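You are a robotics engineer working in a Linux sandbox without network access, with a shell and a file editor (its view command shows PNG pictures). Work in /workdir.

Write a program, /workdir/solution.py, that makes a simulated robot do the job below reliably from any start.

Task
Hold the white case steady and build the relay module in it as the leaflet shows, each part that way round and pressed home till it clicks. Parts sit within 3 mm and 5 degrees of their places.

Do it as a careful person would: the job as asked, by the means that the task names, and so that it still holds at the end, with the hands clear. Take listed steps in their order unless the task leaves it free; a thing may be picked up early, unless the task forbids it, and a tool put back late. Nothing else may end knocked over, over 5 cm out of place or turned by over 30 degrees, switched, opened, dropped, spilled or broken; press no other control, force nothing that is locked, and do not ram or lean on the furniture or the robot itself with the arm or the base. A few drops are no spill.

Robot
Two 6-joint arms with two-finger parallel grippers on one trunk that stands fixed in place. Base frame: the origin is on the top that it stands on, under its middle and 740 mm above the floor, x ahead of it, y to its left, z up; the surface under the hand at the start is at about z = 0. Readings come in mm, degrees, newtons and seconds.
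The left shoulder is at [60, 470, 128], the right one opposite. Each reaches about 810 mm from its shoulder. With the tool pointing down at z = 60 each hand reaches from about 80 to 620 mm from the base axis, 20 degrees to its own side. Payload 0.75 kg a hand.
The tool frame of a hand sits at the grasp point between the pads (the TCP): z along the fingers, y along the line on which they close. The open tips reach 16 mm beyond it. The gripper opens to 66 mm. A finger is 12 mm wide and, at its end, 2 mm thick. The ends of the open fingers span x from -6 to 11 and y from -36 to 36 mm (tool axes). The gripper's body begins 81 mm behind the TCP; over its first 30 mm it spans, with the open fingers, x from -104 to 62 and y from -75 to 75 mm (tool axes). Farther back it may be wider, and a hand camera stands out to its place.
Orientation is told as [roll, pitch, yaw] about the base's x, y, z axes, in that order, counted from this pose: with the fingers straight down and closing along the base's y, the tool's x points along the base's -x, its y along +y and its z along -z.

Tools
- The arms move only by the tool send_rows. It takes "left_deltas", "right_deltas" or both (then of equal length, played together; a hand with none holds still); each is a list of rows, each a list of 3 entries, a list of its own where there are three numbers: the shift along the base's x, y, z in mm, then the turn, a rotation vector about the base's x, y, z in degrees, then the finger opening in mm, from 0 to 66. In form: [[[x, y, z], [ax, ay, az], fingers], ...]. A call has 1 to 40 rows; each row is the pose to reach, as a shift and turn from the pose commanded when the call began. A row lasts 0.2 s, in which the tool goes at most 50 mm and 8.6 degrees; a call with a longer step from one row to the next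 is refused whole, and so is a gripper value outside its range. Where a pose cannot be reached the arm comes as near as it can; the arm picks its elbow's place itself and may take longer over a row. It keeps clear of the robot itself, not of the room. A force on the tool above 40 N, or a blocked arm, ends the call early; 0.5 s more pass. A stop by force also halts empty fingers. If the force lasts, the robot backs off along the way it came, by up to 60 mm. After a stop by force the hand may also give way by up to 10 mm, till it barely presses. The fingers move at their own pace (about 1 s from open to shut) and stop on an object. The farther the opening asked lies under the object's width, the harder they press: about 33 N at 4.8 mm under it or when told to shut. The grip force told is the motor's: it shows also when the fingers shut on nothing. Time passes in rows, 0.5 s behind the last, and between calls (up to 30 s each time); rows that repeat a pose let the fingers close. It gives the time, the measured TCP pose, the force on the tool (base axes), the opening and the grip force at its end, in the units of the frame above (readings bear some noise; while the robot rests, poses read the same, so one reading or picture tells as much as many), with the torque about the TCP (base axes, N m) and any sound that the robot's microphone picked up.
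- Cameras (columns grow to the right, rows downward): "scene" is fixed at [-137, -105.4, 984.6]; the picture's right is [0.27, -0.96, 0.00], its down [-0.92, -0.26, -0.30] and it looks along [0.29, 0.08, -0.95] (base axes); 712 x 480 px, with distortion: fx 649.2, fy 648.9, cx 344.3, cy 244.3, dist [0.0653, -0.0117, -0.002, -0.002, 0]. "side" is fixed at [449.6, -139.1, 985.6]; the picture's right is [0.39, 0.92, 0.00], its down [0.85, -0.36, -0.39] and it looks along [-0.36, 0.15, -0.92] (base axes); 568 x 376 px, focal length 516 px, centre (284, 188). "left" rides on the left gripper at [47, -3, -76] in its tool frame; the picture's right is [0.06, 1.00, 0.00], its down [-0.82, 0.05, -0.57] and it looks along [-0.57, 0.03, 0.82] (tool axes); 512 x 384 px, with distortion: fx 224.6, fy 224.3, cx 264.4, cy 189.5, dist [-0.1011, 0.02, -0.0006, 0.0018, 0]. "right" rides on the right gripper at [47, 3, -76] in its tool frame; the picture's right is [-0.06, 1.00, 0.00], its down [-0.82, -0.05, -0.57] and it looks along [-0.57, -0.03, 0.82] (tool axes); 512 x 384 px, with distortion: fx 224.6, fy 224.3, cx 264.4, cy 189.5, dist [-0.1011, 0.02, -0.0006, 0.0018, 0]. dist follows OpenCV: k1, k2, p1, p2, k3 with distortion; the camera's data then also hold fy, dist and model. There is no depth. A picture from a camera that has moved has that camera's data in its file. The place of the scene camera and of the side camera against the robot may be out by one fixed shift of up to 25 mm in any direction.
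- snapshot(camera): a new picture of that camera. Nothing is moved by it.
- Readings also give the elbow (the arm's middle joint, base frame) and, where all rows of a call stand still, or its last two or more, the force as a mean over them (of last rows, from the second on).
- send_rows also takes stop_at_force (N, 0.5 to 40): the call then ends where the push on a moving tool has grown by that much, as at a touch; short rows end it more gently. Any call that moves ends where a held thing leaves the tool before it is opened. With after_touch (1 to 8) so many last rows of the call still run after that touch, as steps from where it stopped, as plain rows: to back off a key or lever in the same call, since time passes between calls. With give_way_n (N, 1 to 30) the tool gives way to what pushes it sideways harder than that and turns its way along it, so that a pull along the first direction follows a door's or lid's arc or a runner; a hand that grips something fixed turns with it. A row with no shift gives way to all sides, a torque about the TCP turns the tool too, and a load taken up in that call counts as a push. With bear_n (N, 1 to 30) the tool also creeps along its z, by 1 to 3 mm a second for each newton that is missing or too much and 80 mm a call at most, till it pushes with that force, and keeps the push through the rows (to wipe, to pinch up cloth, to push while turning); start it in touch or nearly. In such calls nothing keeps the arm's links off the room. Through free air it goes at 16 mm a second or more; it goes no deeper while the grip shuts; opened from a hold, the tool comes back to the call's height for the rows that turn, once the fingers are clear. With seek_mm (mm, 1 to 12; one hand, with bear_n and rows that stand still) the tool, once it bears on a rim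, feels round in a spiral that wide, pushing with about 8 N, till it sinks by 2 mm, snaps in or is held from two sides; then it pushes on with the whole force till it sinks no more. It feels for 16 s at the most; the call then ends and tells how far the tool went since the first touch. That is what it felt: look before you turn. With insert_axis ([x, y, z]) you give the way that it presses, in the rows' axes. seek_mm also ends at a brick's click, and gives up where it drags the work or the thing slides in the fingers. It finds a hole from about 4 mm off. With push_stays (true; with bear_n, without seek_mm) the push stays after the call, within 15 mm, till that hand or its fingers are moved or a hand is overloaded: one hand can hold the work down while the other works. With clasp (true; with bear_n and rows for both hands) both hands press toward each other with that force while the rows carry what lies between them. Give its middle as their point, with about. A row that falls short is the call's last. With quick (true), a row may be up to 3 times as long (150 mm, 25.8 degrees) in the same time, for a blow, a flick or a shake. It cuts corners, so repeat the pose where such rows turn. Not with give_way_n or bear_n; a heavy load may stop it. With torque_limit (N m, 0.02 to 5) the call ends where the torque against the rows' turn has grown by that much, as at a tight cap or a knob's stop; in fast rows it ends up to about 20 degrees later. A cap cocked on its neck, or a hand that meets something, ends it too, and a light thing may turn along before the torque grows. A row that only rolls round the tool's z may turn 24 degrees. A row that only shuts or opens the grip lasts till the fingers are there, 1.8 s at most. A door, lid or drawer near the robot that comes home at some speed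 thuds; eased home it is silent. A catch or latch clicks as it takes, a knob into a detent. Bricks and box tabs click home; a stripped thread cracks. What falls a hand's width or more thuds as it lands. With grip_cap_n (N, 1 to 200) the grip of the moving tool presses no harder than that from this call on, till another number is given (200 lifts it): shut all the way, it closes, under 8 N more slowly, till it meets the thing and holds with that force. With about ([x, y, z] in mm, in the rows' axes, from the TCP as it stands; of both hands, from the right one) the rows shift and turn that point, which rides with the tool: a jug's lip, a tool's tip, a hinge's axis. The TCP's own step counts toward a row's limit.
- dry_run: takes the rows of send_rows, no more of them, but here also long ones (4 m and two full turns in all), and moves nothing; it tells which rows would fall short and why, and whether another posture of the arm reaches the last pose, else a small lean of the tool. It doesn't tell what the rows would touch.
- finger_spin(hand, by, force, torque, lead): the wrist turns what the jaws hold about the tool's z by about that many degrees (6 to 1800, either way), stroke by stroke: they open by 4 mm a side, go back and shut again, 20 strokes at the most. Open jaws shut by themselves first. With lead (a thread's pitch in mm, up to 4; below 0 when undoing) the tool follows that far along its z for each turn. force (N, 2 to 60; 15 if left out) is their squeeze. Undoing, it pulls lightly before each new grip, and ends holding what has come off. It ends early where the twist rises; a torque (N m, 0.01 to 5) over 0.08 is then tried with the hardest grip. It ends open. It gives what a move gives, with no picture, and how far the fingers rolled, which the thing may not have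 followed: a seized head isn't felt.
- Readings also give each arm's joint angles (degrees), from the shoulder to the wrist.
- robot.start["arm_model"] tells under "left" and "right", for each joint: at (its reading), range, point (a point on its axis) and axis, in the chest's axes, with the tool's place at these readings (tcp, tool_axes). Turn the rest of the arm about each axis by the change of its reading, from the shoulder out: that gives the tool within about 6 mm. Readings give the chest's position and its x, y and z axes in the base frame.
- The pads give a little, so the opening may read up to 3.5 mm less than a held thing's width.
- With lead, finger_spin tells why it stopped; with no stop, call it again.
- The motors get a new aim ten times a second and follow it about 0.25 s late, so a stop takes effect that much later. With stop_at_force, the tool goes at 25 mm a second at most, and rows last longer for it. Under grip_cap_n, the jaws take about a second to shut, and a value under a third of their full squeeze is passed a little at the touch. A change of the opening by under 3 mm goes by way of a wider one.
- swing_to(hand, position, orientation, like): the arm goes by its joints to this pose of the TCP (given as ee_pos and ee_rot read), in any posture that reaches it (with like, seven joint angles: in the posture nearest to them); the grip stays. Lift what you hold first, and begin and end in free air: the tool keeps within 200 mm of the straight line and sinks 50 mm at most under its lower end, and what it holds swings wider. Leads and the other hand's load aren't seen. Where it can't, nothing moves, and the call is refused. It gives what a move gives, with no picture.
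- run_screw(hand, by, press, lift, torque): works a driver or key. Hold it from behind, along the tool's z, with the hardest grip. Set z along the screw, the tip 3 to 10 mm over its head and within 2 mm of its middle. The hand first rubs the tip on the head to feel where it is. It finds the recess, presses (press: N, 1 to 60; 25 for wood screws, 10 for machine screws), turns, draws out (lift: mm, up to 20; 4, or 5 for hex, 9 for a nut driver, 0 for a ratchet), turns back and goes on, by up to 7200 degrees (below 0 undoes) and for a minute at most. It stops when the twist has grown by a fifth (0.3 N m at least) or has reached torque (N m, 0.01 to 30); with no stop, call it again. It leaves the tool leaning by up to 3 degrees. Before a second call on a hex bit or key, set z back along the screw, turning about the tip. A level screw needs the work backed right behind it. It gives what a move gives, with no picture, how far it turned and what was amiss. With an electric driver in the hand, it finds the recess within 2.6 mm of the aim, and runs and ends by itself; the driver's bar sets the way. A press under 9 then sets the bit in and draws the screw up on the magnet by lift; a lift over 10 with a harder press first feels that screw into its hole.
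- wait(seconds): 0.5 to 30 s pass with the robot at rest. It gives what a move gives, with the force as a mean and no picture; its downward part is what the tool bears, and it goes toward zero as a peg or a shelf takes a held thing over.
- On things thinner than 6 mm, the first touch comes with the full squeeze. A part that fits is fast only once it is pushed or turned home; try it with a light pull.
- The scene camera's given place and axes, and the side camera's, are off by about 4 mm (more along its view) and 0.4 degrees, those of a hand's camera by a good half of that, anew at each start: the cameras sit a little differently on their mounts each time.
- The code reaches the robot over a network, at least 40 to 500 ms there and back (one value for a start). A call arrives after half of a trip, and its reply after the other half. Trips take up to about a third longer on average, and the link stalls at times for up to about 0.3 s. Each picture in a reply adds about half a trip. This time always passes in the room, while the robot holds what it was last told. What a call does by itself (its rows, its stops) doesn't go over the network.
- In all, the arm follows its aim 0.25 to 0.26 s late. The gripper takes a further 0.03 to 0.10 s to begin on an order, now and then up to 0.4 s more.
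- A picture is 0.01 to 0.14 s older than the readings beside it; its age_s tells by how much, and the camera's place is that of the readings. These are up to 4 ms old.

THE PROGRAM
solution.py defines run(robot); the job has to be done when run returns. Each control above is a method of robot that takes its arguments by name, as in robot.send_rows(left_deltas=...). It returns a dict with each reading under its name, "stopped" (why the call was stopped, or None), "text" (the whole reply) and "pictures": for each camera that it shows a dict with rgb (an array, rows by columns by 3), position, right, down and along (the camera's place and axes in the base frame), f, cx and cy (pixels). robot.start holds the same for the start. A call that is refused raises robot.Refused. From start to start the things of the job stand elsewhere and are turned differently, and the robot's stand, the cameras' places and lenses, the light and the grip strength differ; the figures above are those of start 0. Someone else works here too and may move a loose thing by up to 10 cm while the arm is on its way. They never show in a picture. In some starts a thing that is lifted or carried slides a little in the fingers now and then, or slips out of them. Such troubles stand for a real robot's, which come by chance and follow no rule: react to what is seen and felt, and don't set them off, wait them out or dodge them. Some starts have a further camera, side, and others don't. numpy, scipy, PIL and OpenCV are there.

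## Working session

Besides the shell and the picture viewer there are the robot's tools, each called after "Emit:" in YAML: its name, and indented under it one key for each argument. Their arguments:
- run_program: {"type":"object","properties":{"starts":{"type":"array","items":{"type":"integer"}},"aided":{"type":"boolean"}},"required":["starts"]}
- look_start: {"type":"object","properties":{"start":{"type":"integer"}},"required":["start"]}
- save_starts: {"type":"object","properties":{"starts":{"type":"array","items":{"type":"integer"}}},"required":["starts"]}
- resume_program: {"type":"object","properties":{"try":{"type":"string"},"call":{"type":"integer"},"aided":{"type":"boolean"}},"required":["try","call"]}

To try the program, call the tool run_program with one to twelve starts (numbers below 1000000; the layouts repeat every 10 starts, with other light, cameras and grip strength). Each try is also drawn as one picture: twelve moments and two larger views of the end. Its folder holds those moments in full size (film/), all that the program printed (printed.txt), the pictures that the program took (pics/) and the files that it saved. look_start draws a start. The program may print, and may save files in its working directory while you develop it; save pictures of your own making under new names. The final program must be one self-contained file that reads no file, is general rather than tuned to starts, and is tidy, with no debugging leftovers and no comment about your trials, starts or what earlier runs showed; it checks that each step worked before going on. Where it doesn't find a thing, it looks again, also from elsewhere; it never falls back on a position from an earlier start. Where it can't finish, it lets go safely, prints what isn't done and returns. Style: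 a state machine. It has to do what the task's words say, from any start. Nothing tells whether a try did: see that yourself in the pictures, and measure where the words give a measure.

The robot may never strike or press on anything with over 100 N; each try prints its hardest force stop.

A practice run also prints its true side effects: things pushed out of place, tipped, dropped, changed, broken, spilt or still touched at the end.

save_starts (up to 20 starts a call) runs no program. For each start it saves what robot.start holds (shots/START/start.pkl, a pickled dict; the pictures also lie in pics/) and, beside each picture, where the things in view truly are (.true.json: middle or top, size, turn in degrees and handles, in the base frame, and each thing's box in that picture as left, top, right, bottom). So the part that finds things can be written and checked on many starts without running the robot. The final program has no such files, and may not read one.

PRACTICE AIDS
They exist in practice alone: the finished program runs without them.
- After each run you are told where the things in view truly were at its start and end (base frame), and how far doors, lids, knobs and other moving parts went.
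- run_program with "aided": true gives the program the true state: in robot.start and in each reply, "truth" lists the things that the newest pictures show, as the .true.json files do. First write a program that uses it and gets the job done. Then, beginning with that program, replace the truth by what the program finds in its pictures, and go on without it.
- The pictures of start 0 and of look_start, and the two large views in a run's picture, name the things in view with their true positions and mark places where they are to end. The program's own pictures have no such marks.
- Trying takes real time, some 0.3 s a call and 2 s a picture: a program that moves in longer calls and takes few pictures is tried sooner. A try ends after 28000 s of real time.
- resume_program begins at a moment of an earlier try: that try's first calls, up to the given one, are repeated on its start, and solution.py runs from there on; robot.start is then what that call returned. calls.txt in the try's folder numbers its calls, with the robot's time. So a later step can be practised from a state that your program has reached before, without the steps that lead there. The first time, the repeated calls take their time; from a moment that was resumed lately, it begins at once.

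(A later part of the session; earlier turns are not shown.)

```bash
cd /workdir; cat src/k_job.py; cat src/j_work.py
```

```text
# ----------------------------------------------------------------------------
# The job, as a state machine.
# ----------------------------------------------------------------------------

State = Enum('State', 'SURVEY FIND CHOOSE MAKE_ROOM RELAY HOLD PICK BRACE ALIGN PRESS RELEASE RECOVER FINISH END')
TRIES_A_STEP = 7


class Job(Worker):
    """Each state is a method that does its work, checks it, and returns the next state."""

    def __init__(self, robot):
        super().__init__(robot)
        self.state, self.done, self.plan = State.SURVEY, [], Plan()
        self.tries, self.trouble, self.rearranged = 0, None, 0

    def run(self):
        while self.state is not State.END:
            try:
                self.state = getattr(self, 'on_' + self.state.name.lower())()
            except Trouble as trouble:
                print(f'{self.state.name}: {trouble}')
                self.tries, self.trouble = self.tries + 1, trouble
                giving_up = self.state is State.FINISH and self.tries > TRIES_A_STEP + 3
                self.state = State.END if giving_up else State.FINISH if self.tries > TRIES_A_STEP else State.RECOVER
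        missing = [step.name for step in STEPS[len(self.done):]]
        print('Not done: ' + ', '.join(missing) if missing else 'The module is built.')

    @property
    def step(self):
        return STEPS[len(self.done)]

    @property
    def part(self):
        return self.plan.take.thing

    def has_clicked(self):
        return self.link.clicks > self.clicks_before

    def clear_hands(self):
        self.free_case()
        for arm in self.arms.values():
            self.rest(arm)

    def on_survey(self):
        for arm in self.arms.values():
            self.rest(arm)
            self.calibrate(arm)
        self.find_leaflet(self.overviews())
        return State.FIND

    def on_find(self):
        """Finds whatever has no known place."""
        self.clear_hands()
        views = self.overviews()
        for kind in dict.fromkeys(thing.kind for thing in self.lost()):
            self.find([thing for thing in self.lost() if thing.kind == kind], views)
        board, rails = self.things['board'], self.things['rails']
        if rails.place is None:
            rails.put(None, above(board.pose(), -board.rest_height()))
        return State.CHOOSE

    def on_choose(self):
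        if len(self.done) == len(STEPS):
            return State.FINISH
        if self.lost():
            return State.FIND
        if self.berth is None:
            self.berth = self.case.pose().copy()
        step, held = self.step, self.load(self.arms[self.step.hand])
        parts = [held] if held else [plug for plug in self.plugs if not plug.host] if step.is_sideways else [self.things[step.name]]
        self.plan = self.best_plan(step, parts)
        if self.plan.score < ENOUGH and self.rearranged < 3:
            self.rearranged += 1
            room = paired(self.takes(step), self.holds(step)).score
            if room < ENOUGH:
                self.target = self.roomier_place(step, room)
                if self.target[1]:
                    return State.MAKE_ROOM
            if not parts[0].host and room > 2 * self.plan.score:
                self.target = self.handier_place(step, parts[0], self.plan.score)
                if self.target[1]:
                    return State.RELAY
        if not self.plan.take:
            raise Trouble(f'there is no room to put the {step.name} in')
        return State.HOLD

    def on_make_room(self):
        place, hold = self.target
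        self.clear_hands()
        self.hold_case(hold)
        self.slide_case(place)
        return State.CHOOSE

    def on_relay(self):
        place, take = self.target
        self.clear_hands()
        self.pick(take)
        self.lay(take.thing, place)
        return State.CHOOSE

    def on_hold(self):
        step, hold = self.step, self.plan.hold
        if hold is not self.hold:
            self.free_case()
            self.rest(self.arms[hold.hand if step.is_sideways else step.hand])
            if not step.is_sideways:
                self.hold_case(hold)
        return State.PICK

    def on_pick(self):
        if not isinstance(self.part.host, Arm):
            if self.step.hides_case:
                self.preview(self.step, self.plan.take.grasp)
            self.pick(self.plan.take)
        self.clicks_before = self.link.clicks
        return State.BRACE if self.step.is_sideways else State.ALIGN

    def on_brace(self):
        self.rest(self.part.host)
        self.brace_case(self.step, self.plan.hold)
        return State.ALIGN

    def on_align(self):
        self.line_up(self.step, self.part)
        return State.PRESS

    def on_press(self):
        step, part = self.step, self.part
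        (self.press_sideways if step.is_sideways else self.press_down)(step, part, self.has_clicked)
        self.keep_in_sight(step, part)
        if not self.has_clicked() or self.offset(step, part)[0] > 4.5:
            self.back_off(step, part)
            raise Trouble(f'the {part.name} did not click home')
        return State.RELEASE

    def on_release(self):
        step, part, arm = self.step, self.part, self.part.host
        part.put(self.case, step.home)
        self.done.append(step.name)
        self.tries = self.rearranged = 0
        self.let_go(arm, GRIPS[step.kind])
        view = self.look(arm)
        self.track(view, self.case, NEAR)
        self.measure(view, part, CLOSE)
        return State.CHOOSE

    def on_recover(self):
        """Takes stock after a trouble: what is still held, and what has to be looked for."""
        for arm in self.arms.values():
            load = self.load(arm)
            if load and not GRIPS[load.kind].is_met_by(arm.gap):
                load.put(None, None)
            if arm is not self.holder:
                arm.relax()
                if not self.load(arm):
                    arm.grip(min(arm.gap + 14, OPEN))
                arm.rise(min(STANDOFF, 130 - arm.pose[2, 3]))
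        if self.hold and not self.hold.grip.is_met_by(self.holder.gap):
            self.free_case()
        thing = getattr(self.trouble, 'thing', None)
        if isinstance(self.trouble, Missing) and not isinstance(thing.host, Arm):
            thing.root().put(None, None)
        if thing is self.case and not self.hold:
            self.berth = None
        return State.CHOOSE

    def on_finish(self):
        self.clear_hands()
        return State.END


def run(robot):
    Job(robot).run()
# ----------------------------------------------------------------------------
# The handwork: taking hold, lining up, pressing home and letting go.
# ----------------------------------------------------------------------------


def squared(place, planned):
    """A place in the hand, as the pads correct it: centred between them, and flat on both."""
    x, _, z, _, pitch, _ = to_twist(inverse(PAD) @ place @ inverse(planned) @ PAD)
    return PAD @ shift(x, 0, z) @ turn(y=pitch) @ inverse(PAD) @ planned


class Worker(Planner):
    def sight(self, arm, thing, pose):
        """Goes to where the hand sees a thing that it is about to touch, and makes sure that it still lies there."""
        root, planned = thing.root(), thing.pose()
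        self.go(arm, viewpoint(pose), OPEN)
        self.spot(self.look(arm), root)
        if norm(step_between(planned, thing.pose())) > 15:
            raise Moved(root)

    def grasp(self, option):
        """Shuts the fingers on a thing, by sight."""
        arm, thing, grip, grasp = self.arms[option.hand], option.thing, option.grip, option.grasp
        self.sight(arm, thing, thing.pose() @ grasp)
        height = thing.shape.high[2] - grip.tips_z + 7
        arm.slide(above(thing.pose(arm) @ grasp, height), grip.opening)
        view = self.look(arm)
        self.track(view, thing.root(), NEAR)
        if thing.host:
            self.track(view, thing, STEADY)
        arm.settle(above(thing.pose(arm) @ grasp, height), 1.5, tries=2)
        arm.slide(above(thing.pose(arm) @ grasp, 1.0), speed=8)
        arm.settle(thing.pose(arm) @ grasp, 0.8, tries=3)
        arm.check(arm.grip(0))
        if not grip.is_met_by(arm.gap):
            self.let_go(arm, grip)
            raise Missing(thing)

    def let_go(self, arm, grip):
        arm.relax()
        arm.grip(grip.opening)
        arm.rise(STANDOFF)

    def hold_case(self, hold):
        self.grasp(hold)
        self.hold = hold

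    def brace_case(self, step, brace):
        """Sets the shut fingers against the wall of the case."""
        arm, beside = self.arms[brace.hand], shift(*step.axis * 3) @ brace.grasp
        self.sight(arm, self.case, self.case.pose() @ beside)
        arm.grip(0)
        arm.slide(self.case.pose(arm) @ beside @ shift(z=-20))
        self.track(self.look(arm), self.case, NEAR)
        arm.settle(self.case.pose(arm) @ beside @ shift(z=-20), 1.5, tries=2)
        arm.slide(self.case.pose(arm) @ beside, speed=5)
        arm.settle(self.case.pose(arm) @ beside, 1.0, tries=2)
        arm.slide(self.case.pose(arm) @ shift(*-step.axis) @ brace.grasp, speed=3, free=False)
        self.hold = brace

    def free_case(self):
        hold, self.hold = self.hold, None
        if hold and hold.grip is BRACE:
            arm = self.arms[hold.hand]
            arm.slide(arm.pose @ shift(z=-20), speed=8)
            arm.slide(viewpoint(arm.pose @ shift(z=20)))
        elif hold:
            self.let_go(self.arms[hold.hand], hold.grip)

    def slide_case(self, place):
        """Draws the held case over the table."""
        arm, grasp = self.arms[self.hold.hand], inverse(self.case.pose()) @ self.holder.pose
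        goal = place @ grasp
        arm.slide(goal, speed=4, free=False)
        for _ in range(3):
            arm.aim_at(stepped(arm.aim, 0.7 * step_between(arm.pose, goal) * [1, 1, 0, 0, 0, 1]), speed=3, rest=1, free=False)
        reached = arm.pose @ inverse(grasp)
        self.case.put(None, upright(*reached[:2, 3], 0, yaw_of(reached)))
        self.free_case()
        self.spot(self.look(arm), self.case)

    def pick(self, take):
        arm, part = self.arms[take.hand], take.thing
        self.grasp(take)
        part.put(arm, squared(inverse(arm.pose) @ part.pose(arm), inverse(take.grasp)))
        arm.slide(above(arm.pose, 12), speed=5)
        arm.rise(STANDOFF - 12)
        self.watch(self.look(arm), part, JUST_TAKEN)

    def lay(self, part, place):
        """Sets a held part down on the table."""
        arm = part.host
        self.go(arm, above(place @ inverse(part.place), STANDOFF))
        self.watch(self.look(arm), part)
        arm.slide(above(place @ inverse(part.place), 8))
        arm.settle(above(place @ inverse(part.place), 8), 1.5, tries=2)
        arm.slide(above(place @ inverse(part.place), -3), speed=3, free=False)
        part.put(None, place)
        self.let_go(arm, GRIPS[part.kind])

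    def aligned(self, step, part, gap):
        """The tool's pose with the held part so far short of its home."""
        return self.case.pose(part.host) @ step.short_of_home(gap) @ inverse(part.place)

    def offset(self, step, part):
        """Where the held part is from its home: along the way in, across it, and turned."""
        error = step_between(step.home, inverse(self.case.pose(part.host)) @ part.pose())
        along = error[:3] @ step.axis
        return -along, error[:3] - along * step.axis, error[3:]

    def push_axis(self, step):
        return self.case.pose(self.arms[step.hand])[:3, :3] @ step.axis

    def preview(self, step, grasp):
        """Sights the case with the empty hand, from where it will hold a part that hides it."""
        arm, before = self.arms[step.hand], step.short_of_home(step.depth + 3) @ grasp
        self.go(arm, above(self.case.pose() @ before, 40), OPEN)
        self.spot(self.look(arm), self.case)
        arm.slide(above(self.case.pose(arm) @ before, 12))
        self.track(self.look(arm), self.case, NEAR)

    def keep_in_sight(self, step, part):
        """Follows the held part, and the case as far as the part leaves it in sight."""
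        view = self.look(part.host)
        self.watch(view, part)
        if not step.hides_case:
            return self.track(view, self.case, STEADY)
        found = self.measure(view, self.case, STEADY)
        if found.count > 60 and found.support > GOOD_FIT:
            self.note(view, self.case, found, charted=False)

    def line_up(self, step, part):
        arm = part.host
        self.go(arm, above(self.aligned(step, part, step.depth + 8), 35))
        view = self.look(arm)
        self.watch(view, part)
        if not step.hides_case:
            self.spot(view, self.case)
        arm.slide(self.aligned(step, part, step.depth + 8), speed=10)
        for tolerance in (0.7, 0.7, 0.7, 0.9, 1.2, 1.6):
            self.keep_in_sight(step, part)
            gap, across, turned = self.offset(step, part)
            if gap < step.depth + 4.5 and norm(across) < tolerance and norm(turned) < 1.5 * tolerance:
                return
            arm.settle(self.aligned(step, part, step.depth + 3), 0.5, self.push_axis(step), tries=3)
        raise Trouble(f'the {part.name} would not line up')

    def press_down(self, step, part, has_clicked):
        """Presses a part that is lined up; where it sits on a rim, the hand feels round for the way in."""
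        arm, axis = part.host, self.push_axis(step)
        arm.slide(self.aligned(step, part, 1.0), speed=3, free=False)
        for force in (7, 14, 22):
            if has_clicked() or (force > 7 and self.offset(step, part)[0] > step.depth - 2):
                break
            arm.check(arm.aim_at(arm.aim_to_push(self.aligned(step, part, 0), force * axis), speed=4, rest=1, free=False))
        if not has_clicked():
            arm.play([arm.aim] * 3, free=False, bear_n=18, seek_mm=4, insert_axis=axis.tolist())

    def press_sideways(self, step, part, has_clicked):
        """Pushes a plug in while the other hand pushes back as hard."""
        arm, holder = part.host, self.holder
        goal, stand = self.aligned(step, part, 4.0), holder.pose
        line = unit((stand @ PAD - part.pose())[:3, 3] * [1, 1, 0])
        arm.slide(goal, speed=3, free=False)
        for force in (1.5, 3, 4.5, 6, 8, 10):
            if has_clicked() or max(norm((holder.pose - stand)[:3, 3]), norm((arm.pose - goal)[:3, 3])) > 9:
                break
            self.link.ramp({arm: arm.aim_to_push(goal, force * line), holder: holder.aim_to_push(stand, -force * line)})
        self.link.ramp({arm: arm.aim_for(arm.pose), holder: holder.aim_for(holder.pose)})

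    def back_off(self, step, part):
        """Draws a part that has not gone home out again."""
        arm = part.host
        gap = self.offset(step, part)[0]
        if gap < step.depth + 8:
            goal = shift(*self.push_axis(step) * (gap - step.depth - 8)) @ arm.pose
            arm.slide(goal, speed=4, free=False)
            arm.settle(goal, 2.0, tries=3)
```

```bash
cd /workdir; cat dev/mkexp.sh; ls dev; cat src/f_arm.py src/g_things.py
```

```text
cd /workdir; (echo "import sys"; cat src/a_geom.py src/b_solid.py dev/dims.py; echo "D.update($(cat dev/dims.json))"; cat dev/models.py dev/c_models.py src/[d-z]_*.py dev/exp_head.py "$@") > ${OUT:-solution.py}
aimfit.py
c_models.py
dimfit.py
dims.json
dims.py
e1.py
e2.py
e3.py
e4.py
e_arm_old.py
ed.py
exp_head.py
fit_fingers.py
items.py
jerr.py
jl.py
kin0.py
ld.py
leads.py
lib0.py
mkexp.sh
models.py
mont.py
plan_lib.py
plan_test.py
plot.py
replay.py
search_test.py
sh.py
t.py
vz.py
# ----------------------------------------------------------------------------
# Moving: each joint sticks until its aim is beyond a band round where it stands.
# ----------------------------------------------------------------------------

USUAL_DROOP = np.array([0, -0.5, 0.2, 0, 0, 0])
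STIFFNESS = np.array([0.75, 4.6, 3.96, 0.18, 0.65, 0.18])  # N m a degree


class Trouble(Exception):
    """A step did not go as it should."""


class Arm:
    """One arm. Its joints and pose are what it reads, put right by the joints' offsets; its aim is as sent."""

    def __init__(self, hand, link):
        self.hand, self.link = hand, link
        self.opening, self.offsets, self.droop = OPEN, np.zeros(6), USUAL_DROOP
        self.given_mount = self.mount = None
        self.read(link.reply)
        self.aim, self.adrift = self.read_pose, True

    @property
    def joints(self):
        return self.reading + self.offsets

    @property
    def pose(self):
        return tcp_at(self.hand, self.joints)

    def read(self, reply):
        pose = shift(*reply[self.hand + '_ee_pos'])
        pose[:3, :3] = Rotation.from_euler('xyz', reply[self.hand + '_ee_rot'], degrees=True).as_matrix()
        self.reading = np.delete(np.array(reply[self.hand + '_joint angles'], float), 2)
        self.read_pose = pose @ FINGERS_DOWN
        solved = self.solve(self.read_pose)
        if solved is not None and np.abs(solved - self.reading).max() < 3:
            self.reading = solved
        self.gap = reply[self.hand + '_opening']
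        self.force = np.array(reply.get(self.hand + '_mean force', reply[self.hand + '_contact_force']))

    def solve(self, pose):
        return joints_for(self.hand, pose, self.reading)

    def band(self):
        """Half the friction band of each joint; the shoulder's grows with the arm's reach."""
        _, fore, wrist, _ = links(self.hand, self.joints)
        reach = sum(norm((frame[:3, 3] - shoulder(self.hand))[:2]) for frame in (fore, wrist)) / 600
        return np.array([0.12, 0.42 + 0.5 * reach, 0.34, 0.12, 0.12, 0.1])

    def lead(self):
        """How far each joint's aim is ahead of it."""
        aimed = self.solve(self.aim)
        return self.droop.copy() if aimed is None else wrapped(aimed - self.reading)

    def play(self, poses, opening=None, free=True, heading=None, **options):
        """Sends the aim through poses, one a row."""
        if opening is not None:
            self.opening = float(np.clip(opening, 0, OPEN))
        before = self.reading
        reply = self.link.send({self: poses}, **options)
        if 'out of reach' in reply['text']:
            self.aim, self.adrift = tcp_at(self.hand, self.reading + self.droop), True
        elif free and not reply['stopped']:
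            lead, band, moved = self.lead(), self.band(), self.reading - before
            sliding = np.sign(moved if heading is None else heading) * (np.abs(moved) > 0.25)
            self.droop = np.where(sliding, lead - sliding * band, np.clip(self.droop, lead - band, lead + band))
        return reply

    def grip(self, opening, **options):
        return self.play([self.aim], opening, free=False, **options)

    def aim_at(self, aim, speed=8.0, rest=0, **options):
        """Takes the aim to a pose in short, even rows."""
        step = step_between(self.aim, aim)
        count = min(int(np.ceil(max(norm(step[:3]) / speed, norm(step[3:]) / 3, 1))), 36)
        rows = [stepped(self.aim, step * k / count) for k in range(1, count + 1)]
        return self.play(rows + [aim] * rest, **options)

    def aim_for(self, goal, slack=0.0):
        """The aim that just draws the arm to the goal.

        Wrist joints that are within slack degrees stay, and the stiffer joints make up for them.
        """
        wanted = self.solve(goal)
        if wanted is None:
            raise Trouble(f'the {self.hand} arm cannot reach its goal')
        error = wrapped(wanted - self.joints)
        stays = (np.abs(error) < slack) & (np.arange(6) >= 3)
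        if stays.any():
            rates = jacobian(self.hand, self.joints)[:3]
            error[:3] += np.linalg.solve(rates[:, :3], rates[:, stays] @ error[stays])
        pull = np.clip(error / [0.02, 0.1, 0.04, 0.1, 0.1, 0.1], -1, 1)
        lead = np.where(stays, self.lead(), error + self.droop + pull * self.band())
        return tcp_at(self.hand, self.reading + lead)

    def relax(self):
        """Takes any push off the hand."""
        aim = self.aim_for(self.pose)
        if norm(step_between(self.aim, aim)) > 1:
            self.aim_at(aim, free=False)

    def aim_to_push(self, goal, force):
        """The aim that draws the arm to the goal and there makes its pads push with a force."""
        path, lever = self.line(goal), goal[:3, :3] @ PAD[:3, 3]
        onward = np.linalg.solve(jacobian(self.hand, path[-1]), np.r_[unit(force), 0, 0, 0])
        torques = jacobian(self.hand, path[-1]).T @ np.r_[np.degrees(force), np.cross(lever, force)] / 1000
        leads = self.droop + self.band() * np.clip(onward / 0.03, -1, 1) + torques / STIFFNESS
        return tcp_at(self.hand, path[-1] - self.offsets + leads)

    def settle(self, goal, tolerance=0.5, axis=(0, 0, 1), tries=5):
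        """Brings the arm to a goal nearby; it may be farther off along the axis than across it."""
        for _ in range(tries):
            error = step_between(self.pose, goal)
            along = error[:3] @ axis
            if max(norm(error[:3] - along * np.array(axis)), abs(along) / 2.5, norm(error[3:]) / 2.5) < tolerance:
                return True
            self.check(self.aim_at(self.aim_for(goal, slack=0.5), rest=1))
        return False

    def check(self, reply):
        if reply['stopped'] or 'out of reach' in reply['text']:
            raise Trouble(f'the {self.hand} arm was held up: {reply["stopped"] or "out of reach"}')
        return reply

    def line(self, goal):
        """Postures along a straight way of the TCP."""
        step = step_between(self.pose, goal)
        count = int(max(norm(step[:3]) / 3, norm(step[3:]), 1)) + 1
        path = [self.joints]
        for share in np.arange(1, count + 1) / count:
            path.append(joints_for(self.hand, stepped(self.pose, step * share), path[-1]))
            if path[-1] is None:
                raise Trouble(f'the {self.hand} arm cannot reach its goal')

    def swing(self, joints):
        """Goes to a posture nearby by the joints; this also makes the aim known exactly."""
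        aimed = joints - self.offsets + USUAL_DROOP
        pose = tcp_at(self.hand, aimed)
        angles = Rotation.from_matrix((pose @ FINGERS_DOWN)[:3, :3]).as_euler('xyz', degrees=True)
        reply = self.link.call('swing_to', hand=self.hand, position=pose[:3, 3].tolist(), orientation=angles.tolist(),
                               like=np.insert(aimed, 2, 0).tolist())
        self.adrift = 'is now the measured' in reply['text']
        self.aim, self.droop = self.read_pose if self.adrift else pose, USUAL_DROOP
        self.check(reply)

    def travel(self, path, opening=None):
        """Runs along a path; where the wrist lies straight, poses do not tell its posture, so there it swings."""
        straight = np.abs(path[:, 4]) < 10
        straight[0] |= self.adrift
        while straight.any() and not straight[straight.argmax():].all():
            first = straight.argmax()
            last = first + straight[first:].argmin()
            if first > 1:
                self.follow(path[:first], opening)
            self.swing(path[last])
            path, straight = np.r_[[self.joints], path[last:]], np.r_[False, straight[last:]]
        self.follow(path, opening)

    def follow(self, path, opening=None, speed=30.0, **options):
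        """Runs along closely spaced postures, easing in and out."""
        heading = np.gradient(path, axis=0)
        pulls = np.clip(heading / (0.05 * np.abs(heading).max() + 1e-9), -1, 1)
        aims = tcp_at(self.hand, path - self.offsets + self.droop + self.band() * pulls)
        ending = np.trunc(pulls[-8:].mean(axis=0) * 1.1)
        steps = [step_between(a, b) for a, b in zip([self.aim, *aims], aims)]
        cost = np.cumsum([max(norm(s[:3]) / speed, norm(s[3:]) / 6.0, 1e-6) for s in steps])
        rows, done = [], 0.0
        while done < cost[-1] - 1e-6:
            done = min(done + min(1.0, 0.4 + 0.6 * done, 0.2 + 0.5 * (cost[-1] - done)), cost[-1])
            k = min(np.searchsorted(cost, done), len(aims) - 1)
            before = cost[k - 1] if k else 0.0
            rows.append(stepped(aims[k - 1] if k else self.aim, steps[k] * (done - before) / (cost[k] - before)))
        while len(rows) > 40:
            self.check(self.play(rows[:40], opening, free=False))
            rows = rows[40:]
        return self.check(self.play(rows, opening, heading=ending, **options))

    def slide(self, goal, opening=None, speed=14.0, **options):
        return self.follow(self.line(goal), opening, speed, **options)

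    def rise(self, height):
        """Goes straight up, as far as the arm reaches."""
        for share in (1, 0.7, 0.4) if height > 5 else ():
            goal = shift(z=share * height) @ self.pose
            if reachable(self.hand, goal, self.joints) is not None:
                return self.slide(goal)


class Link:
    """The robot's controls, keeping both arms' readings up to date."""

    def __init__(self, robot):
        self.robot, self.reply = robot, robot.start
        self.arms = {hand: Arm(hand, self) for hand in HANDS}
        self.fixed_cameras = [camera for camera in ('scene', 'side') if camera in robot.start['pictures']]
        self.clicks = self.pops = 0

    def send(self, aims, **options):
        """Sends the aims of one arm or both through poses, one a row."""
        for arm, poses in aims.items():
            steps = [step_between(arm.aim, pose) for pose in poses]
            options[arm.hand + '_deltas'] = [[s[:3].tolist(), s[3:].tolist(), arm.opening] for s in steps]
        reply = self.call('send_rows', **options)
        for arm, poses in aims.items():
            arm.aim = poses[-1]
            if 'is now the measured' in reply['text']:
                arm.aim, arm.droop, arm.adrift = arm.read_pose, USUAL_DROOP, True
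        return reply

    def ramp(self, aims, speed=5.0, rest=1):
        """Takes the aims of both arms to poses nearby, in step."""
        steps = {arm: step_between(arm.aim, aim) for arm, aim in aims.items()}
        count = int(np.clip(max(max(norm(s[:3]) / speed, norm(s[3:]) / 3) for s in steps.values()) + 1, 1, 36))
        shares = np.minimum(np.arange(1, count + rest + 1) / count, 1)
        return self.send({arm: [stepped(arm.aim, step * share) for share in shares] for arm, step in steps.items()})

    def call(self, control, **arguments):
        try:
            reply = getattr(self.robot, control)(**arguments)
        except self.robot.Refused as refusal:
            raise Trouble(f'{control} was refused: {refusal}')
        if 'left_ee_pos' in reply:
            self.reply = reply
            for arm in self.arms.values():
                arm.read(reply)
        heard = str(reply.get('heard'))
        self.clicks += heard.count('snap') + heard.count('click')
        self.pops += heard.count('pop')
        return reply
# ----------------------------------------------------------------------------
# The things of the job, and the leaflet's steps. A thing's x is the case's long
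# axis, away from the red corner; its y points to the back; z is up.
# ----------------------------------------------------------------------------

DOWN, TO_BACK, TO_FRONT = np.array([0.0, 0, -1]), np.array([0.0, 1, 0]), np.array([0.0, -1, 0])
BOARD_Z = 8.0
SOCKET_Z = BOARD_Z + 4.4
HOOD_Z = BOARD_Z + 1.6
PLUG_Z = BOARD_Z + 7.5
REST_HEIGHT = {'board': 12.0}

TRAY_PLACES = {'orange relay 1': (-71.2, 30), 'blue relay 1': (-23.2, 30), 'blue relay 2': (24.8, 30),
               'orange relay 2': (72.8, 30), 'radio': (-75, -30), 'converter': (-31, -30),
               'fuse': (7, -30), 'display': (67, -30)}


@dataclass
class Grip:
    """Where the fingers take a thing, in its frame."""
    width: float
    opening: float       # before and after the hold
    middle: tuple        # x and y of the pads
    tips_z: float
    yaws: tuple          # directions in which the hand may face
    pitches: tuple       # leans of the hand, the best first

    def grasps(self):
        """Every grasp, with a small cost for being less handy."""
        return [(grasp_pose(self, yaw, pitch), 0.03 * rank) for yaw in self.yaws for rank, pitch in enumerate(self.pitches)]

    def is_met_by(self, gap):
        return abs(gap - self.width + 1) < 3.5


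@dataclass
class Step:
    """One part's way home, in the case's frame."""
    name: str
    kind: str
    hand: str
    home: np.ndarray
    axis: np.ndarray
    depth: float         # from meeting the rim to home

    @property
    def is_sideways(self):
        return self.axis is not DOWN

    @property
    def hides_case(self):
        return self.kind in ('board', 'hood')

    def short_of_home(self, gap):
        return shift(*-self.axis * gap) @ self.home


LEANS = (0, -6, -12, -18, -24, -30, -36, 8, 16, 24)
GRIPS = {
    'left ear': Grip(24, 44, (-94, 0), 5.0, (0, 180), (-45, -50, -40, -54, -34, -28, -22, -15, 15, 22, 28, 34)),
    'right ear': Grip(24, 44, (94, 0), 5.0, (180, 0), (-45, -50, -40, -54, -34, -28, -22, -15, 15, 22, 28, 34)),
    'board': Grip(14, 30, (5.6, 0), 14.0, (90, -90), LEANS + (30,)),
    'hood': Grip(56, 66, (0, 0), 26.0, (0, 180), LEANS + (30,)),
    'orange': Grip(29, 43, (0, 0), 17.0, (0, 180), LEANS),
    'blue': Grip(29, 43, (0, 0), 17.0, (0, 180), LEANS),
    'converter': Grip(32, 46, (0, 0), 15.0, (0, 180), LEANS),
    'radio': Grip(32, 46, (0, 0), 17.0, (0, 180), LEANS),
    'fuse': Grip(22, 36, (0, 0), 15.0, (0, 180), LEANS),
    'display': Grip(38, 52, (0, 0), 9.5, (0, 180), LEANS),
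    'plug': Grip(22, 36, (0, -5), 4.0, (90, -90), LEANS),
}
BRACE = Grip(0, 0, (0, 0), 4.0, tuple(range(-180, 180, 30)), (-44, -34, -24, 24, 34, -14, 14))
SHUT_FINGERS = np.concatenate([np.linspace([x0, side, 16], [x1, 31 * side, -52], 70)
                               for x0, x1 in ((8.4, 21), (-1.8, -15)) for side in (-1, 1)])
STEPS = (
    [Step('board', 'board', 'left', shift(z=BOARD_Z), DOWN, 14 - BOARD_Z)]
    + [Step(name, name.split()[0], 'right', shift(x, 0, SOCKET_Z), DOWN, 5.5)
       for name, x in (('orange relay 1', -63), ('blue relay 1', -46), ('blue relay 2', -29),
                       ('orange relay 2', -12), ('converter', 27), ('fuse', 63), ('radio', 46))]
    + [Step('hood', 'hood', 'left', shift(z=HOOD_Z), DOWN, 36),
       Step('display', 'display', 'right', shift(36, 0, HOOD_Z + 41), DOWN, 7)]
    + [Step(f'front plug {k + 1}', 'plug', 'right', upright(x, -47.3, PLUG_Z, 0), TO_BACK, 8)
       for k, x in enumerate((-36, 36))]
    + [Step(f'back plug {k + 1}', 'plug', 'right', upright(x, 47.3, PLUG_Z, 180), TO_FRONT, 8)
       for k, x in enumerate((-36, 36))])

BULKS = {
    'case': [(-80, 80, -46, 46, 0, 14), (-102, 102, -12, 12, 0, 14)],
    'board': [(-76.5, 76.5, -42.5, 42.5, 0, 1.6), (-72.5, 71, -18, 18, 0, 10.1), (-1.4, 12.6, -20, 20, 0, 31.7)]
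    + [(x - 13, x + 13, y - 7, y + 7, 0, 20.4) for x in (-36, 36) for y in (-35.5, 35.5)],
    'rails': [(-50, 50, -48, 48, 0, 12)],
}


def grasp_pose(grip, yaw, pitch):
    """The tool's pose in the thing's frame."""
    tool = pointing((0, 0, 0), yaw, pitch)
    pad, corners = apply(tool, [3.0, 0, 10]), apply(tool, [[-1.8, 0, 16], [8.4, 0, 16]])
    return shift(grip.middle[0] - pad[0], grip.middle[1] - pad[1], grip.tips_z - corners[:, 2].min()) @ tool


def brace_pose(step, aside, yaw, pitch):
    """The tool's pose in the case's frame, with the shut fingers against the wall that faces a push."""
    tool = pointing((0, 0, 0), yaw, pitch)
    skin = apply(tool, SHUT_FINGERS) - apply(tool, [3, 0, 14])
    skin[:, 2] += BRACE.tips_z - skin[:, 2].min()
    low = skin[skin[:, 2] < 14]
    touch = low[(low @ step.axis).argmin()]
    spot = shift(*step.axis * 46) @ shift(step.home[0, 3] + aside, 0, touch[2])
    return spot @ shift(*apply(tool, SHUT_FINGERS[0]) * -1 + skin[0] - touch) @ tool


class Thing:
    """A thing lies by itself, sits in another, or is held by an arm: its host."""

    def __init__(self, name, kind, place=None, host=None):
        self.name, self.kind, self.shape = name, kind, SHAPES.get(kind)
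        self.put(host, place)

    def put(self, host, place):
        self.host, self.place = host, place
        self.seen, self.site = {}, None

    def pose(self, arm=None):
        """Its pose; for an arm, as that arm's camera last saw it."""
        if isinstance(self.host, Thing):
            return self.host.pose(arm) @ self.place
        if self.host:
            return self.host.pose @ self.place
        return self.seen[arm].pose() if arm in self.seen else self.place

    def root(self):
        return self.host.root() if isinstance(self.host, Thing) else self

    def rest_height(self):
        return REST_HEIGHT.get(self.kind, 0.0)

    def bulk(self):
        if self.kind in BULKS:
            return [(np.array(b[::2], float), np.array(b[1::2], float)) for b in BULKS[self.kind]]
        return [(self.shape.low, self.shape.high)]

    def boxes(self):
        if self.kind == 'leaflet':
            sheet = self.pose() @ shift(0, -96, 0) @ turn(x=62)
            return [(sheet, np.array([-210.0, 0, -120]), np.array([210.0, 300, 0]))]
        return [(self.pose(), low, high) for low, high in self.bulk()]

    def balls(self):
        """Balls that fill it, in its host's frame."""
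        found = []
        for low, high in self.bulk():
            radius = np.clip((high - low).min() / 2, 5, 12)
            inset = np.minimum(0.75 * radius, (high - low) / 2)
            ticks = [np.linspace(a, b, int(np.ceil((b - a) / 28)) + 1) for a, b in zip(low + inset, high - inset)]
            found += [[*centre, radius] for centre in itertools.product(*ticks)]
        return placed(self.place, np.array(found))
```

```bash
cd /workdir; cat src/g_world.py src/h_job.py
```

```text
# ----------------------------------------------------------------------------
# The chart: things stand upright on the table and stay put, so their sightings
# tell both where they are and how far the joints and the fixed cameras are off.
# ----------------------------------------------------------------------------

JOINT_DOUBT = [1.5, 1.0, 1.0, 1.5, 2.2, 2.5]
CAMERA_DOUBT = [4, 4, 4, 0.4, 0.4, 0.4]
SOURCES = ('left', 'right', 'scene', 'side')
DOUBTS = np.r_[JOINT_DOUBT, JOINT_DOUBT, CAMERA_DOUBT, CAMERA_DOUBT, 14, 14, 14]


class Sighting:
    """The pose of a thing in one view."""

    def __init__(self, view, in_camera):
        self.eye, self.in_camera = view.eye, in_camera
        self.rates = np.stack([step_between(self.pose(), self.eye.pose(0.1 * nudge) @ in_camera) / 0.1
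                               for nudge in np.eye(len(self.eye.unknowns))], axis=1)

    def pose(self):
        return self.eye.pose() @ self.in_camera


class Eye:
    """Where a camera was when it took a picture, by the chart as it stands."""

    def __init__(self, chart, source, given, arm=None):
        self.chart, self.source, self.given, self.arm = chart, source, given, arm
        self.reading = arm.reading if arm else None
        first = 6 * SOURCES.index(source)
        self.unknowns = list(range(first, first + 6)) + ([] if arm else [24, 25, 26])

    def pose(self, nudge=0.0):
        errors = self.chart.errors[self.unknowns] + nudge
        if self.arm:
            return tcp_at(self.source, self.reading + errors) @ self.arm.mount
        return shift(*errors[6:]) @ self.given @ from_twist(errors[:6])


@dataclass
class Site:
    """One stay of a thing on the table."""
    pose: np.ndarray
    size: float
    sightings: list


class Chart:
    def __init__(self, arms):
        self.arms, self.errors, self.sites = arms, np.zeros(len(DOUBTS)), []

    def confirm(self, thing, sighting):
        """Takes in a sighting that agrees with a thing's site, instead of older ones from much the same posture."""
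        eye, site, cost = sighting.eye, thing.site, self.improve()
        errors, poses, older = self.errors.copy(), [other.pose.copy() for other in self.sites], site.sightings
        site.sightings = [sighting] + older
        self.improve()
        agrees = self.improve() < cost + 30
        if agrees:
            site.sightings = [sighting] + [old for old in older if old.eye.source != eye.source
                                           or (eye.arm and np.abs(old.eye.reading - eye.reading).max() > 15)]
        else:
            self.errors, site.sightings = errors, older
            for other, pose in zip(self.sites, poses):
                other.pose[:] = pose
        self.improve()
        return agrees

    def add(self, thing, sighting):
        """Takes in any sighting; where it does not agree, the thing gets a new site."""
        if thing.site is None or not self.confirm(thing, sighting):
            pose = sighting.pose()
            thing.put(None, upright(*pose[:2, 3], thing.rest_height(), yaw_of(pose)))
            thing.site = Site(thing.place, norm(thing.shape.high - thing.shape.low), [sighting])
            self.sites.append(thing.site)
            self.improve()

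    def equations(self, site, sighting):
        """A sighting's misfit, and its change with the errors and with the site, all in units of doubt."""
        eye, seen = sighting.eye, sighting.pose()
        ray = seen[:3, 3] - eye.pose()[:3, 3]
        smallness = norm(ray) / site.size
        along = np.outer(unit(ray), unit(ray))
        weight = np.diag([0, 0, 0, 1 / (0.8 + smallness), 1 / (0.8 + smallness), 1 / (0.8 + 0.2 * smallness)])
        weight[:3, :3] = (np.eye(3) - along) / 2.5 + along / (2.5 + 0.005 * smallness * norm(ray))
        return weight @ step_between(site.pose, seen), weight @ sighting.rates, -weight[:, [0, 1, 5]]

    def improve(self):
        """One step of least squares; gives the misfit that is left."""
        count = len(DOUBTS) + 3 * len(self.sites)
        rows, sides = [np.eye(len(DOUBTS), count) / DOUBTS[:, None]], [-self.errors / DOUBTS]
        for k, site in enumerate(self.sites):
            for sighting in site.sightings:
                misfit, by_errors, by_site = self.equations(site, sighting)
                rows.append(np.zeros((6, count)))
                rows[-1][:, sighting.eye.unknowns] = by_errors
                rows[-1][:, len(DOUBTS) + 3 * k:len(DOUBTS) + 3 * k + 3] = by_site
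                sides.append(-misfit)
        rows, sides = np.concatenate(rows), np.concatenate(sides)
        change = np.linalg.lstsq(rows, sides, rcond=None)[0]
        self.errors += change[:len(DOUBTS)]
        for site, (x, y, yaw) in zip(self.sites, change[len(DOUBTS):].reshape(-1, 3)):
            site.pose[:] = stepped(site.pose, np.array([x, y, 0, 0, 0, yaw]))
        for k, hand in enumerate(HANDS):
            self.arms[hand].offsets = self.errors[6 * k:6 * k + 6].copy()
        return norm(rows @ change - sides) ** 2
# ----------------------------------------------------------------------------
# The bench: what is where, how the arms get about, and how things are found.
# ----------------------------------------------------------------------------

OTHER = {'left': 'right', 'right': 'left'}
REST_POSES = {'left': pointing((230, 290, 230), -45), 'right': pointing((230, -290, 230), 45)}
LOOKOUT_HEIGHT = 150.0
SCAN = [(x, y) for x in (190, 60, -60, 300) for y in (0, -150, 170, -300, 310)]
TABLE = (150, 0), (260, 420)
WIDE = ([4, 4, 6, 2.5, 2.5, 2], 22)
NEAR = ([3, 3, 3, 1.5, 1.5, 1.5], 14)
STEADY = ([1.5, 1.5, 1.5, 0.2, 0.2, 0.5], 9)
CLOSE = ([1.2, 1.2, 1.2, 0.7, 0.7, 0.7], 7)
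JUST_TAKEN = ([0.6, 0.3, 0.8, 0.3, 0.6, 0.3], 6)
HELD_STILL = ([0.15, 0.1, 0.15, 0.1, 0.2, 0.1], 4)
HELD_LOOSE = ([3, 0.2, 5, 0.3, 6, 0.3], 22)
ALL_YAWS = np.arange(0, 360, 12.0)
GOOD_FIT, GOOD_FIND = 0.5, 0.42


class Missing(Trouble):
    """A thing is not where it should be."""

    def __init__(self, thing):
        super().__init__(f'the {thing.name} is not where it was')
        self.thing = thing


class Moved(Trouble):
    """A thing was found near where it should be."""

    def __init__(self, thing):
        super().__init__(f'the {thing.name} has moved')
        self.thing = thing


def above(pose, height):
    return shift(z=height) @ pose


class Bench:
    def __init__(self, robot):
        self.link = Link(robot)
        self.arms = self.link.arms
        self.chart = Chart(self.arms)
        self.things = {kind: Thing(kind, kind) for kind in ('tray', 'case', 'board', 'hood', 'leaflet', 'rails')}
        self.case, self.tray = self.things['case'], self.things['tray']
        for name, (x, y) in TRAY_PLACES.items():
            self.things[name] = Thing(name, name.split()[0], shift(x, y, 5), self.tray)
        self.plugs = [Thing(f'plug {k + 1}', 'plug') for k in range(4)]
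        self.things.update({plug.name: plug for plug in self.plugs})
        self.hold = self.berth = None

    @property
    def holder(self):
        return self.hold and self.arms[self.hold.hand]

    def lost(self):
        return [thing for thing in self.things.values() if thing.place is None and thing.kind not in ('leaflet', 'rails')]

    def known(self):
        return [thing for thing in self.things.values() if thing.root().place is not None]

    def load(self, arm):
        return next((thing for thing in self.things.values() if thing.host is arm), None)

    def group(self, thing):
        """The shapes of a thing and of all that sits in it, with their places in its frame."""
        return [(thing.shape, np.eye(4))] + [(part.shape, part.place) for part in self.things.values() if part.host is thing]

    # -- getting about ---------------------------------------------------------

    def tool_balls(self, arm, opening=None):
        load = self.load(arm)
        balls = hand_balls(max(arm.gap, opening or 0))
        return np.r_[balls, load.balls()] if load else balls

    def boxes(self, without=()):
        return [box for thing in self.known() if thing not in without and not isinstance(thing.host, Arm)
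                for box in thing.boxes()]

    def room(self, arm, opening=None):
        other = self.arms[OTHER[arm.hand]]
        return Room(arm.hand, self.tool_balls(arm, opening), self.boxes(),
                    arm_balls(other.hand, other.joints, self.tool_balls(other)))

    def go(self, arm, pose, opening=None):
        """Takes the hand to a pose in free air."""
        goal = reachable(arm.hand, pose)
        path = None if goal is None else self.room(arm, opening).route(arm.joints, goal)
        if path is None:
            raise Trouble(f'no free way for the {arm.hand} arm')
        arm.travel(path, opening)

    def rest(self, arm):
        if norm(step_between(arm.pose, REST_POSES[arm.hand])) > 30:
            self.go(arm, REST_POSES[arm.hand], None if self.load(arm) else OPEN)

    def lookout(self, arm, point, height=LOOKOUT_HEIGHT):
        """A roomy pose, near the arm's posture, from which its camera sees a point on the table."""
        room, best = self.room(arm, OPEN), (-np.inf, None)
        for yaw, pitch in itertools.product(range(-180, 180, 20), (10, -10, -25)):
            pose = pointing((*point, 10), yaw, pitch) @ shift(15, 0, -height)
            joints = reachable(arm.hand, pose)
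            if joints is not None and joints[4] > 20:
                gap = room.clearance(joints)[0]
                score = min(gap, 50) - 0.1 * abs(joints[5]) - 0.03 * norm(joints - arm.joints) + 0.3 * pitch
                best = max(best, (score if gap > 20 else -np.inf, pose), key=lambda pair: pair[0])
        return best[1]

    # -- looking ---------------------------------------------------------------

    def snapshot(self, camera):
        return View(self.link.call('snapshot', camera=camera)['pictures'][camera])

    def overviews(self):
        """A new view from each fixed camera."""
        views = {camera: self.snapshot(camera) for camera in self.link.fixed_cameras}
        for camera, view in views.items():
            view.eye = Eye(self.chart, camera, view.given)
        return list(views.values())

    def look(self, arm):
        view = self.snapshot(arm.hand)
        view.eye = Eye(self.chart, arm.hand, view.given, arm)
        view.fingers = [(shape, inverse(arm.mount)) for shape in finger_shapes(arm.gap)]
        return view

    def calibrate(self, arm):
        """Finds how the hand's camera sits against the open fingers."""
        view = self.snapshot(arm.hand)
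        arm.given_mount = inverse(arm.read_pose) @ view.given
        tips, roots = finger_shapes(arm.gap)
        guess = inverse(arm.given_mount)
        found = fit(view, [(tips, np.eye(4))], guess, [2, 2, 3, 0.25, 0.25, 0.25], [(roots, guess)],
                    pivot=arm.given_mount, reach=14)
        arm.mount = inverse(found.pose) if found.support > 0.7 else arm.given_mount
        return found.support > 0.7

    def measure(self, view, thing, level, guess=None):
        """Fits a thing near where it is expected."""
        camera, arm, (doubt, reach) = inverse(view.pose), view.eye.arm, level
        others = [(other.shape, camera @ other.pose(arm)) for other in self.known()
                  if thing not in (other, other.host) and other.shape and other.kind != 'leaflet']
        guess = camera @ (thing.pose(arm) if guess is None else guess)
        pivot = inverse(thing.place) @ PAD if isinstance(thing.host, Arm) else None
        found = fit(view, self.group(thing), guess, doubt, others, pivot, camera[:3, 2], reach)
        if reach > 10 and pivot is None:
            found = fit(view, self.group(thing), found.pose, CLOSE[0], others, up=camera[:3, 2], reach=CLOSE[1])
        found.seen = view.pose @ found.pose
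        return found

    def colours(self, view):
        if view.colours is None:
            loads = [(load.shape, inverse(view.pose) @ load.pose()) for load in map(self.load, self.arms.values()) if load]
            balls = [arm_balls(arm.hand, arm.joints, hand_balls(arm.gap))
                     for arm in self.arms.values() if arm is not view.eye.arm]
            view.colours = Colours(view, loads, np.concatenate([POST_BALLS, *balls]))
        return view.colours

    def rate(self, view, thing, guess):
        """Fits a thing near a guess, and tells how well edges and colours bear that out."""
        found = self.measure(view, thing, WIDE, guess)
        pattern = pattern_of(self.group(thing), inverse(found.pose)[:3, 3], -thing.rest_height(), 400)
        found.quality = min(found.support, 1.2) * self.colours(view).scores(pattern, found.pose)[0]
        return found

    def is_taken(self, thing, pose):
        """Whether another thing is known to lie there."""
        centre = np.r_[apply(pose, thing.shape.middle), 0.0]
        boxes = [box for other in self.known() if other.root() is not thing and other.kind != 'rails'
                 and not isinstance(other.host, Arm) for box in other.boxes()]
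        return box_gaps(centre[None], boxes)[0] < 6

    def search(self, view, thing, middle, reach, yaws=ALL_YAWS, count=3):
        """The likeliest places of a thing that lies on the table, the best first."""
        guesses = candidates(self.colours(view), self.group(thing), shift(z=thing.rest_height()), middle, reach, yaws, count)
        guesses = [(score, pose) for score, pose in guesses if not self.is_taken(thing, pose)]
        found = [self.rate(view, thing, pose) for score, pose in guesses if score > max(0.5, guesses[0][0] - 0.15)]
        return sorted(found, key=lambda one: -one.quality)

    def note(self, view, thing, found, charted=True):
        """Takes a fit for true."""
        arm = view.eye.arm
        if isinstance(thing.host, Arm):
            thing.place = arm.mount @ found.pose
        elif thing.host:
            thing.place = inverse(thing.host.pose(arm)) @ view.pose @ found.pose
        else:
            sighting = Sighting(view, found.pose)
            if charted:
                self.chart.add(thing, sighting)
            if arm:
                thing.seen[arm] = sighting

    def track(self, view, thing, level):
        """Follows a thing that should be very near where it was last seen."""
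        found = self.measure(view, thing, level)
        if found.support < GOOD_FIT and level is not WIDE:
            found = self.measure(view, thing, WIDE)
        if found.support < GOOD_FIT:
            raise Missing(thing)
        self.note(view, thing, found, charted=False)

    def watch(self, view, part, level=HELD_STILL):
        """Follows a held part, which can only slide and tip between the pads; tells whether it did."""
        found, slid = self.measure(view, part, level), False
        if found.support < 0.55:
            loose = self.measure(view, part, HELD_LOOSE)
            slid = loose.support > max(found.support + 0.2, GOOD_FIT)
            found = loose if slid else found
        if slid or level is not HELD_STILL:
            self.note(view, part, found)
        return slid

    def spot(self, view, thing):
        """Finds a thing again that should lie about where it was."""
        found = [self.rate(view, thing, thing.pose())]
        if found[0].quality < 0.62:
            found += self.search(view, thing, thing.pose()[:2, 3], 40, yaw_of(thing.pose()) + np.arange(-24, 25, 8), 2)
        best = max(found, key=lambda one: one.quality)
        if best.quality < GOOD_FIND:
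            raise Missing(thing)
        self.note(view, thing, best)

    def look_round(self, things, point):
        """Looks round a point with the nearer free hand, for things of one kind."""
        for hand in sorted(HANDS, key=lambda hand: norm(shoulder(hand)[:2] - point)):
            arm = self.arms[hand]
            pose = None if arm is self.holder or self.load(arm) else self.lookout(arm, point)
            if pose is not None:
                self.go(arm, pose, OPEN)
                view, things = self.look(arm), list(things)
                for found in self.search(view, things[0], point, 130, count=2 + len(things)):
                    if things and found.quality > GOOD_FIND and not self.is_taken(things[0], found.seen):
                        self.note(view, things.pop(0), found)
                return

    def find(self, things, views):
        """Finds things of one kind by a hand's camera: where the fixed cameras suggest, else all over the table."""
        hints = [(found, view) for view in views for found in self.search(view, things[0], *TABLE, count=3 + 2 * len(things))]
        hints = sorted((hint for hint in hints if hint[0].quality > 0.25), key=lambda hint: -hint[0].quality)
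        tried = []
        for point in [found.seen[:2, 3] for found, _ in hints] + [np.array(point, float) for point in SCAN]:
            left = [thing for thing in things if thing.place is None]
            if left and all(norm(point - other) > 35 for other in tried + [t.place[:2, 3] for t in things if t not in left]):
                tried.append(point)
                self.look_round(left, point)
        for thing, view in itertools.product(things, views):
            if thing.place is None:
                raise Trouble(f'the {thing.name} is nowhere to be seen')
            for found in [found for found, source in hints if source is view]:
                error = step_between(thing.pose(), view.pose @ found.pose)
                if found.quality > GOOD_FIND and norm(error[:2]) < 20 + norm(thing.shape.high) / 2 and norm(error[3:]) < 15:
                    self.chart.confirm(thing, Sighting(view, found.pose))
                    break

    def find_leaflet(self, views):
        leaflet = self.things['leaflet']
        found = [(found, view) for view in views
                 for found in self.search(view, leaflet, (450, 0), (170, 220), np.arange(-132, -47, 6.0))]
        best, view = max(found, key=lambda pair: pair[0].quality, default=(None, None))
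        if best and best.quality > GOOD_FIND:
            self.note(view, leaflet, best)
        return leaflet.place is not None
```

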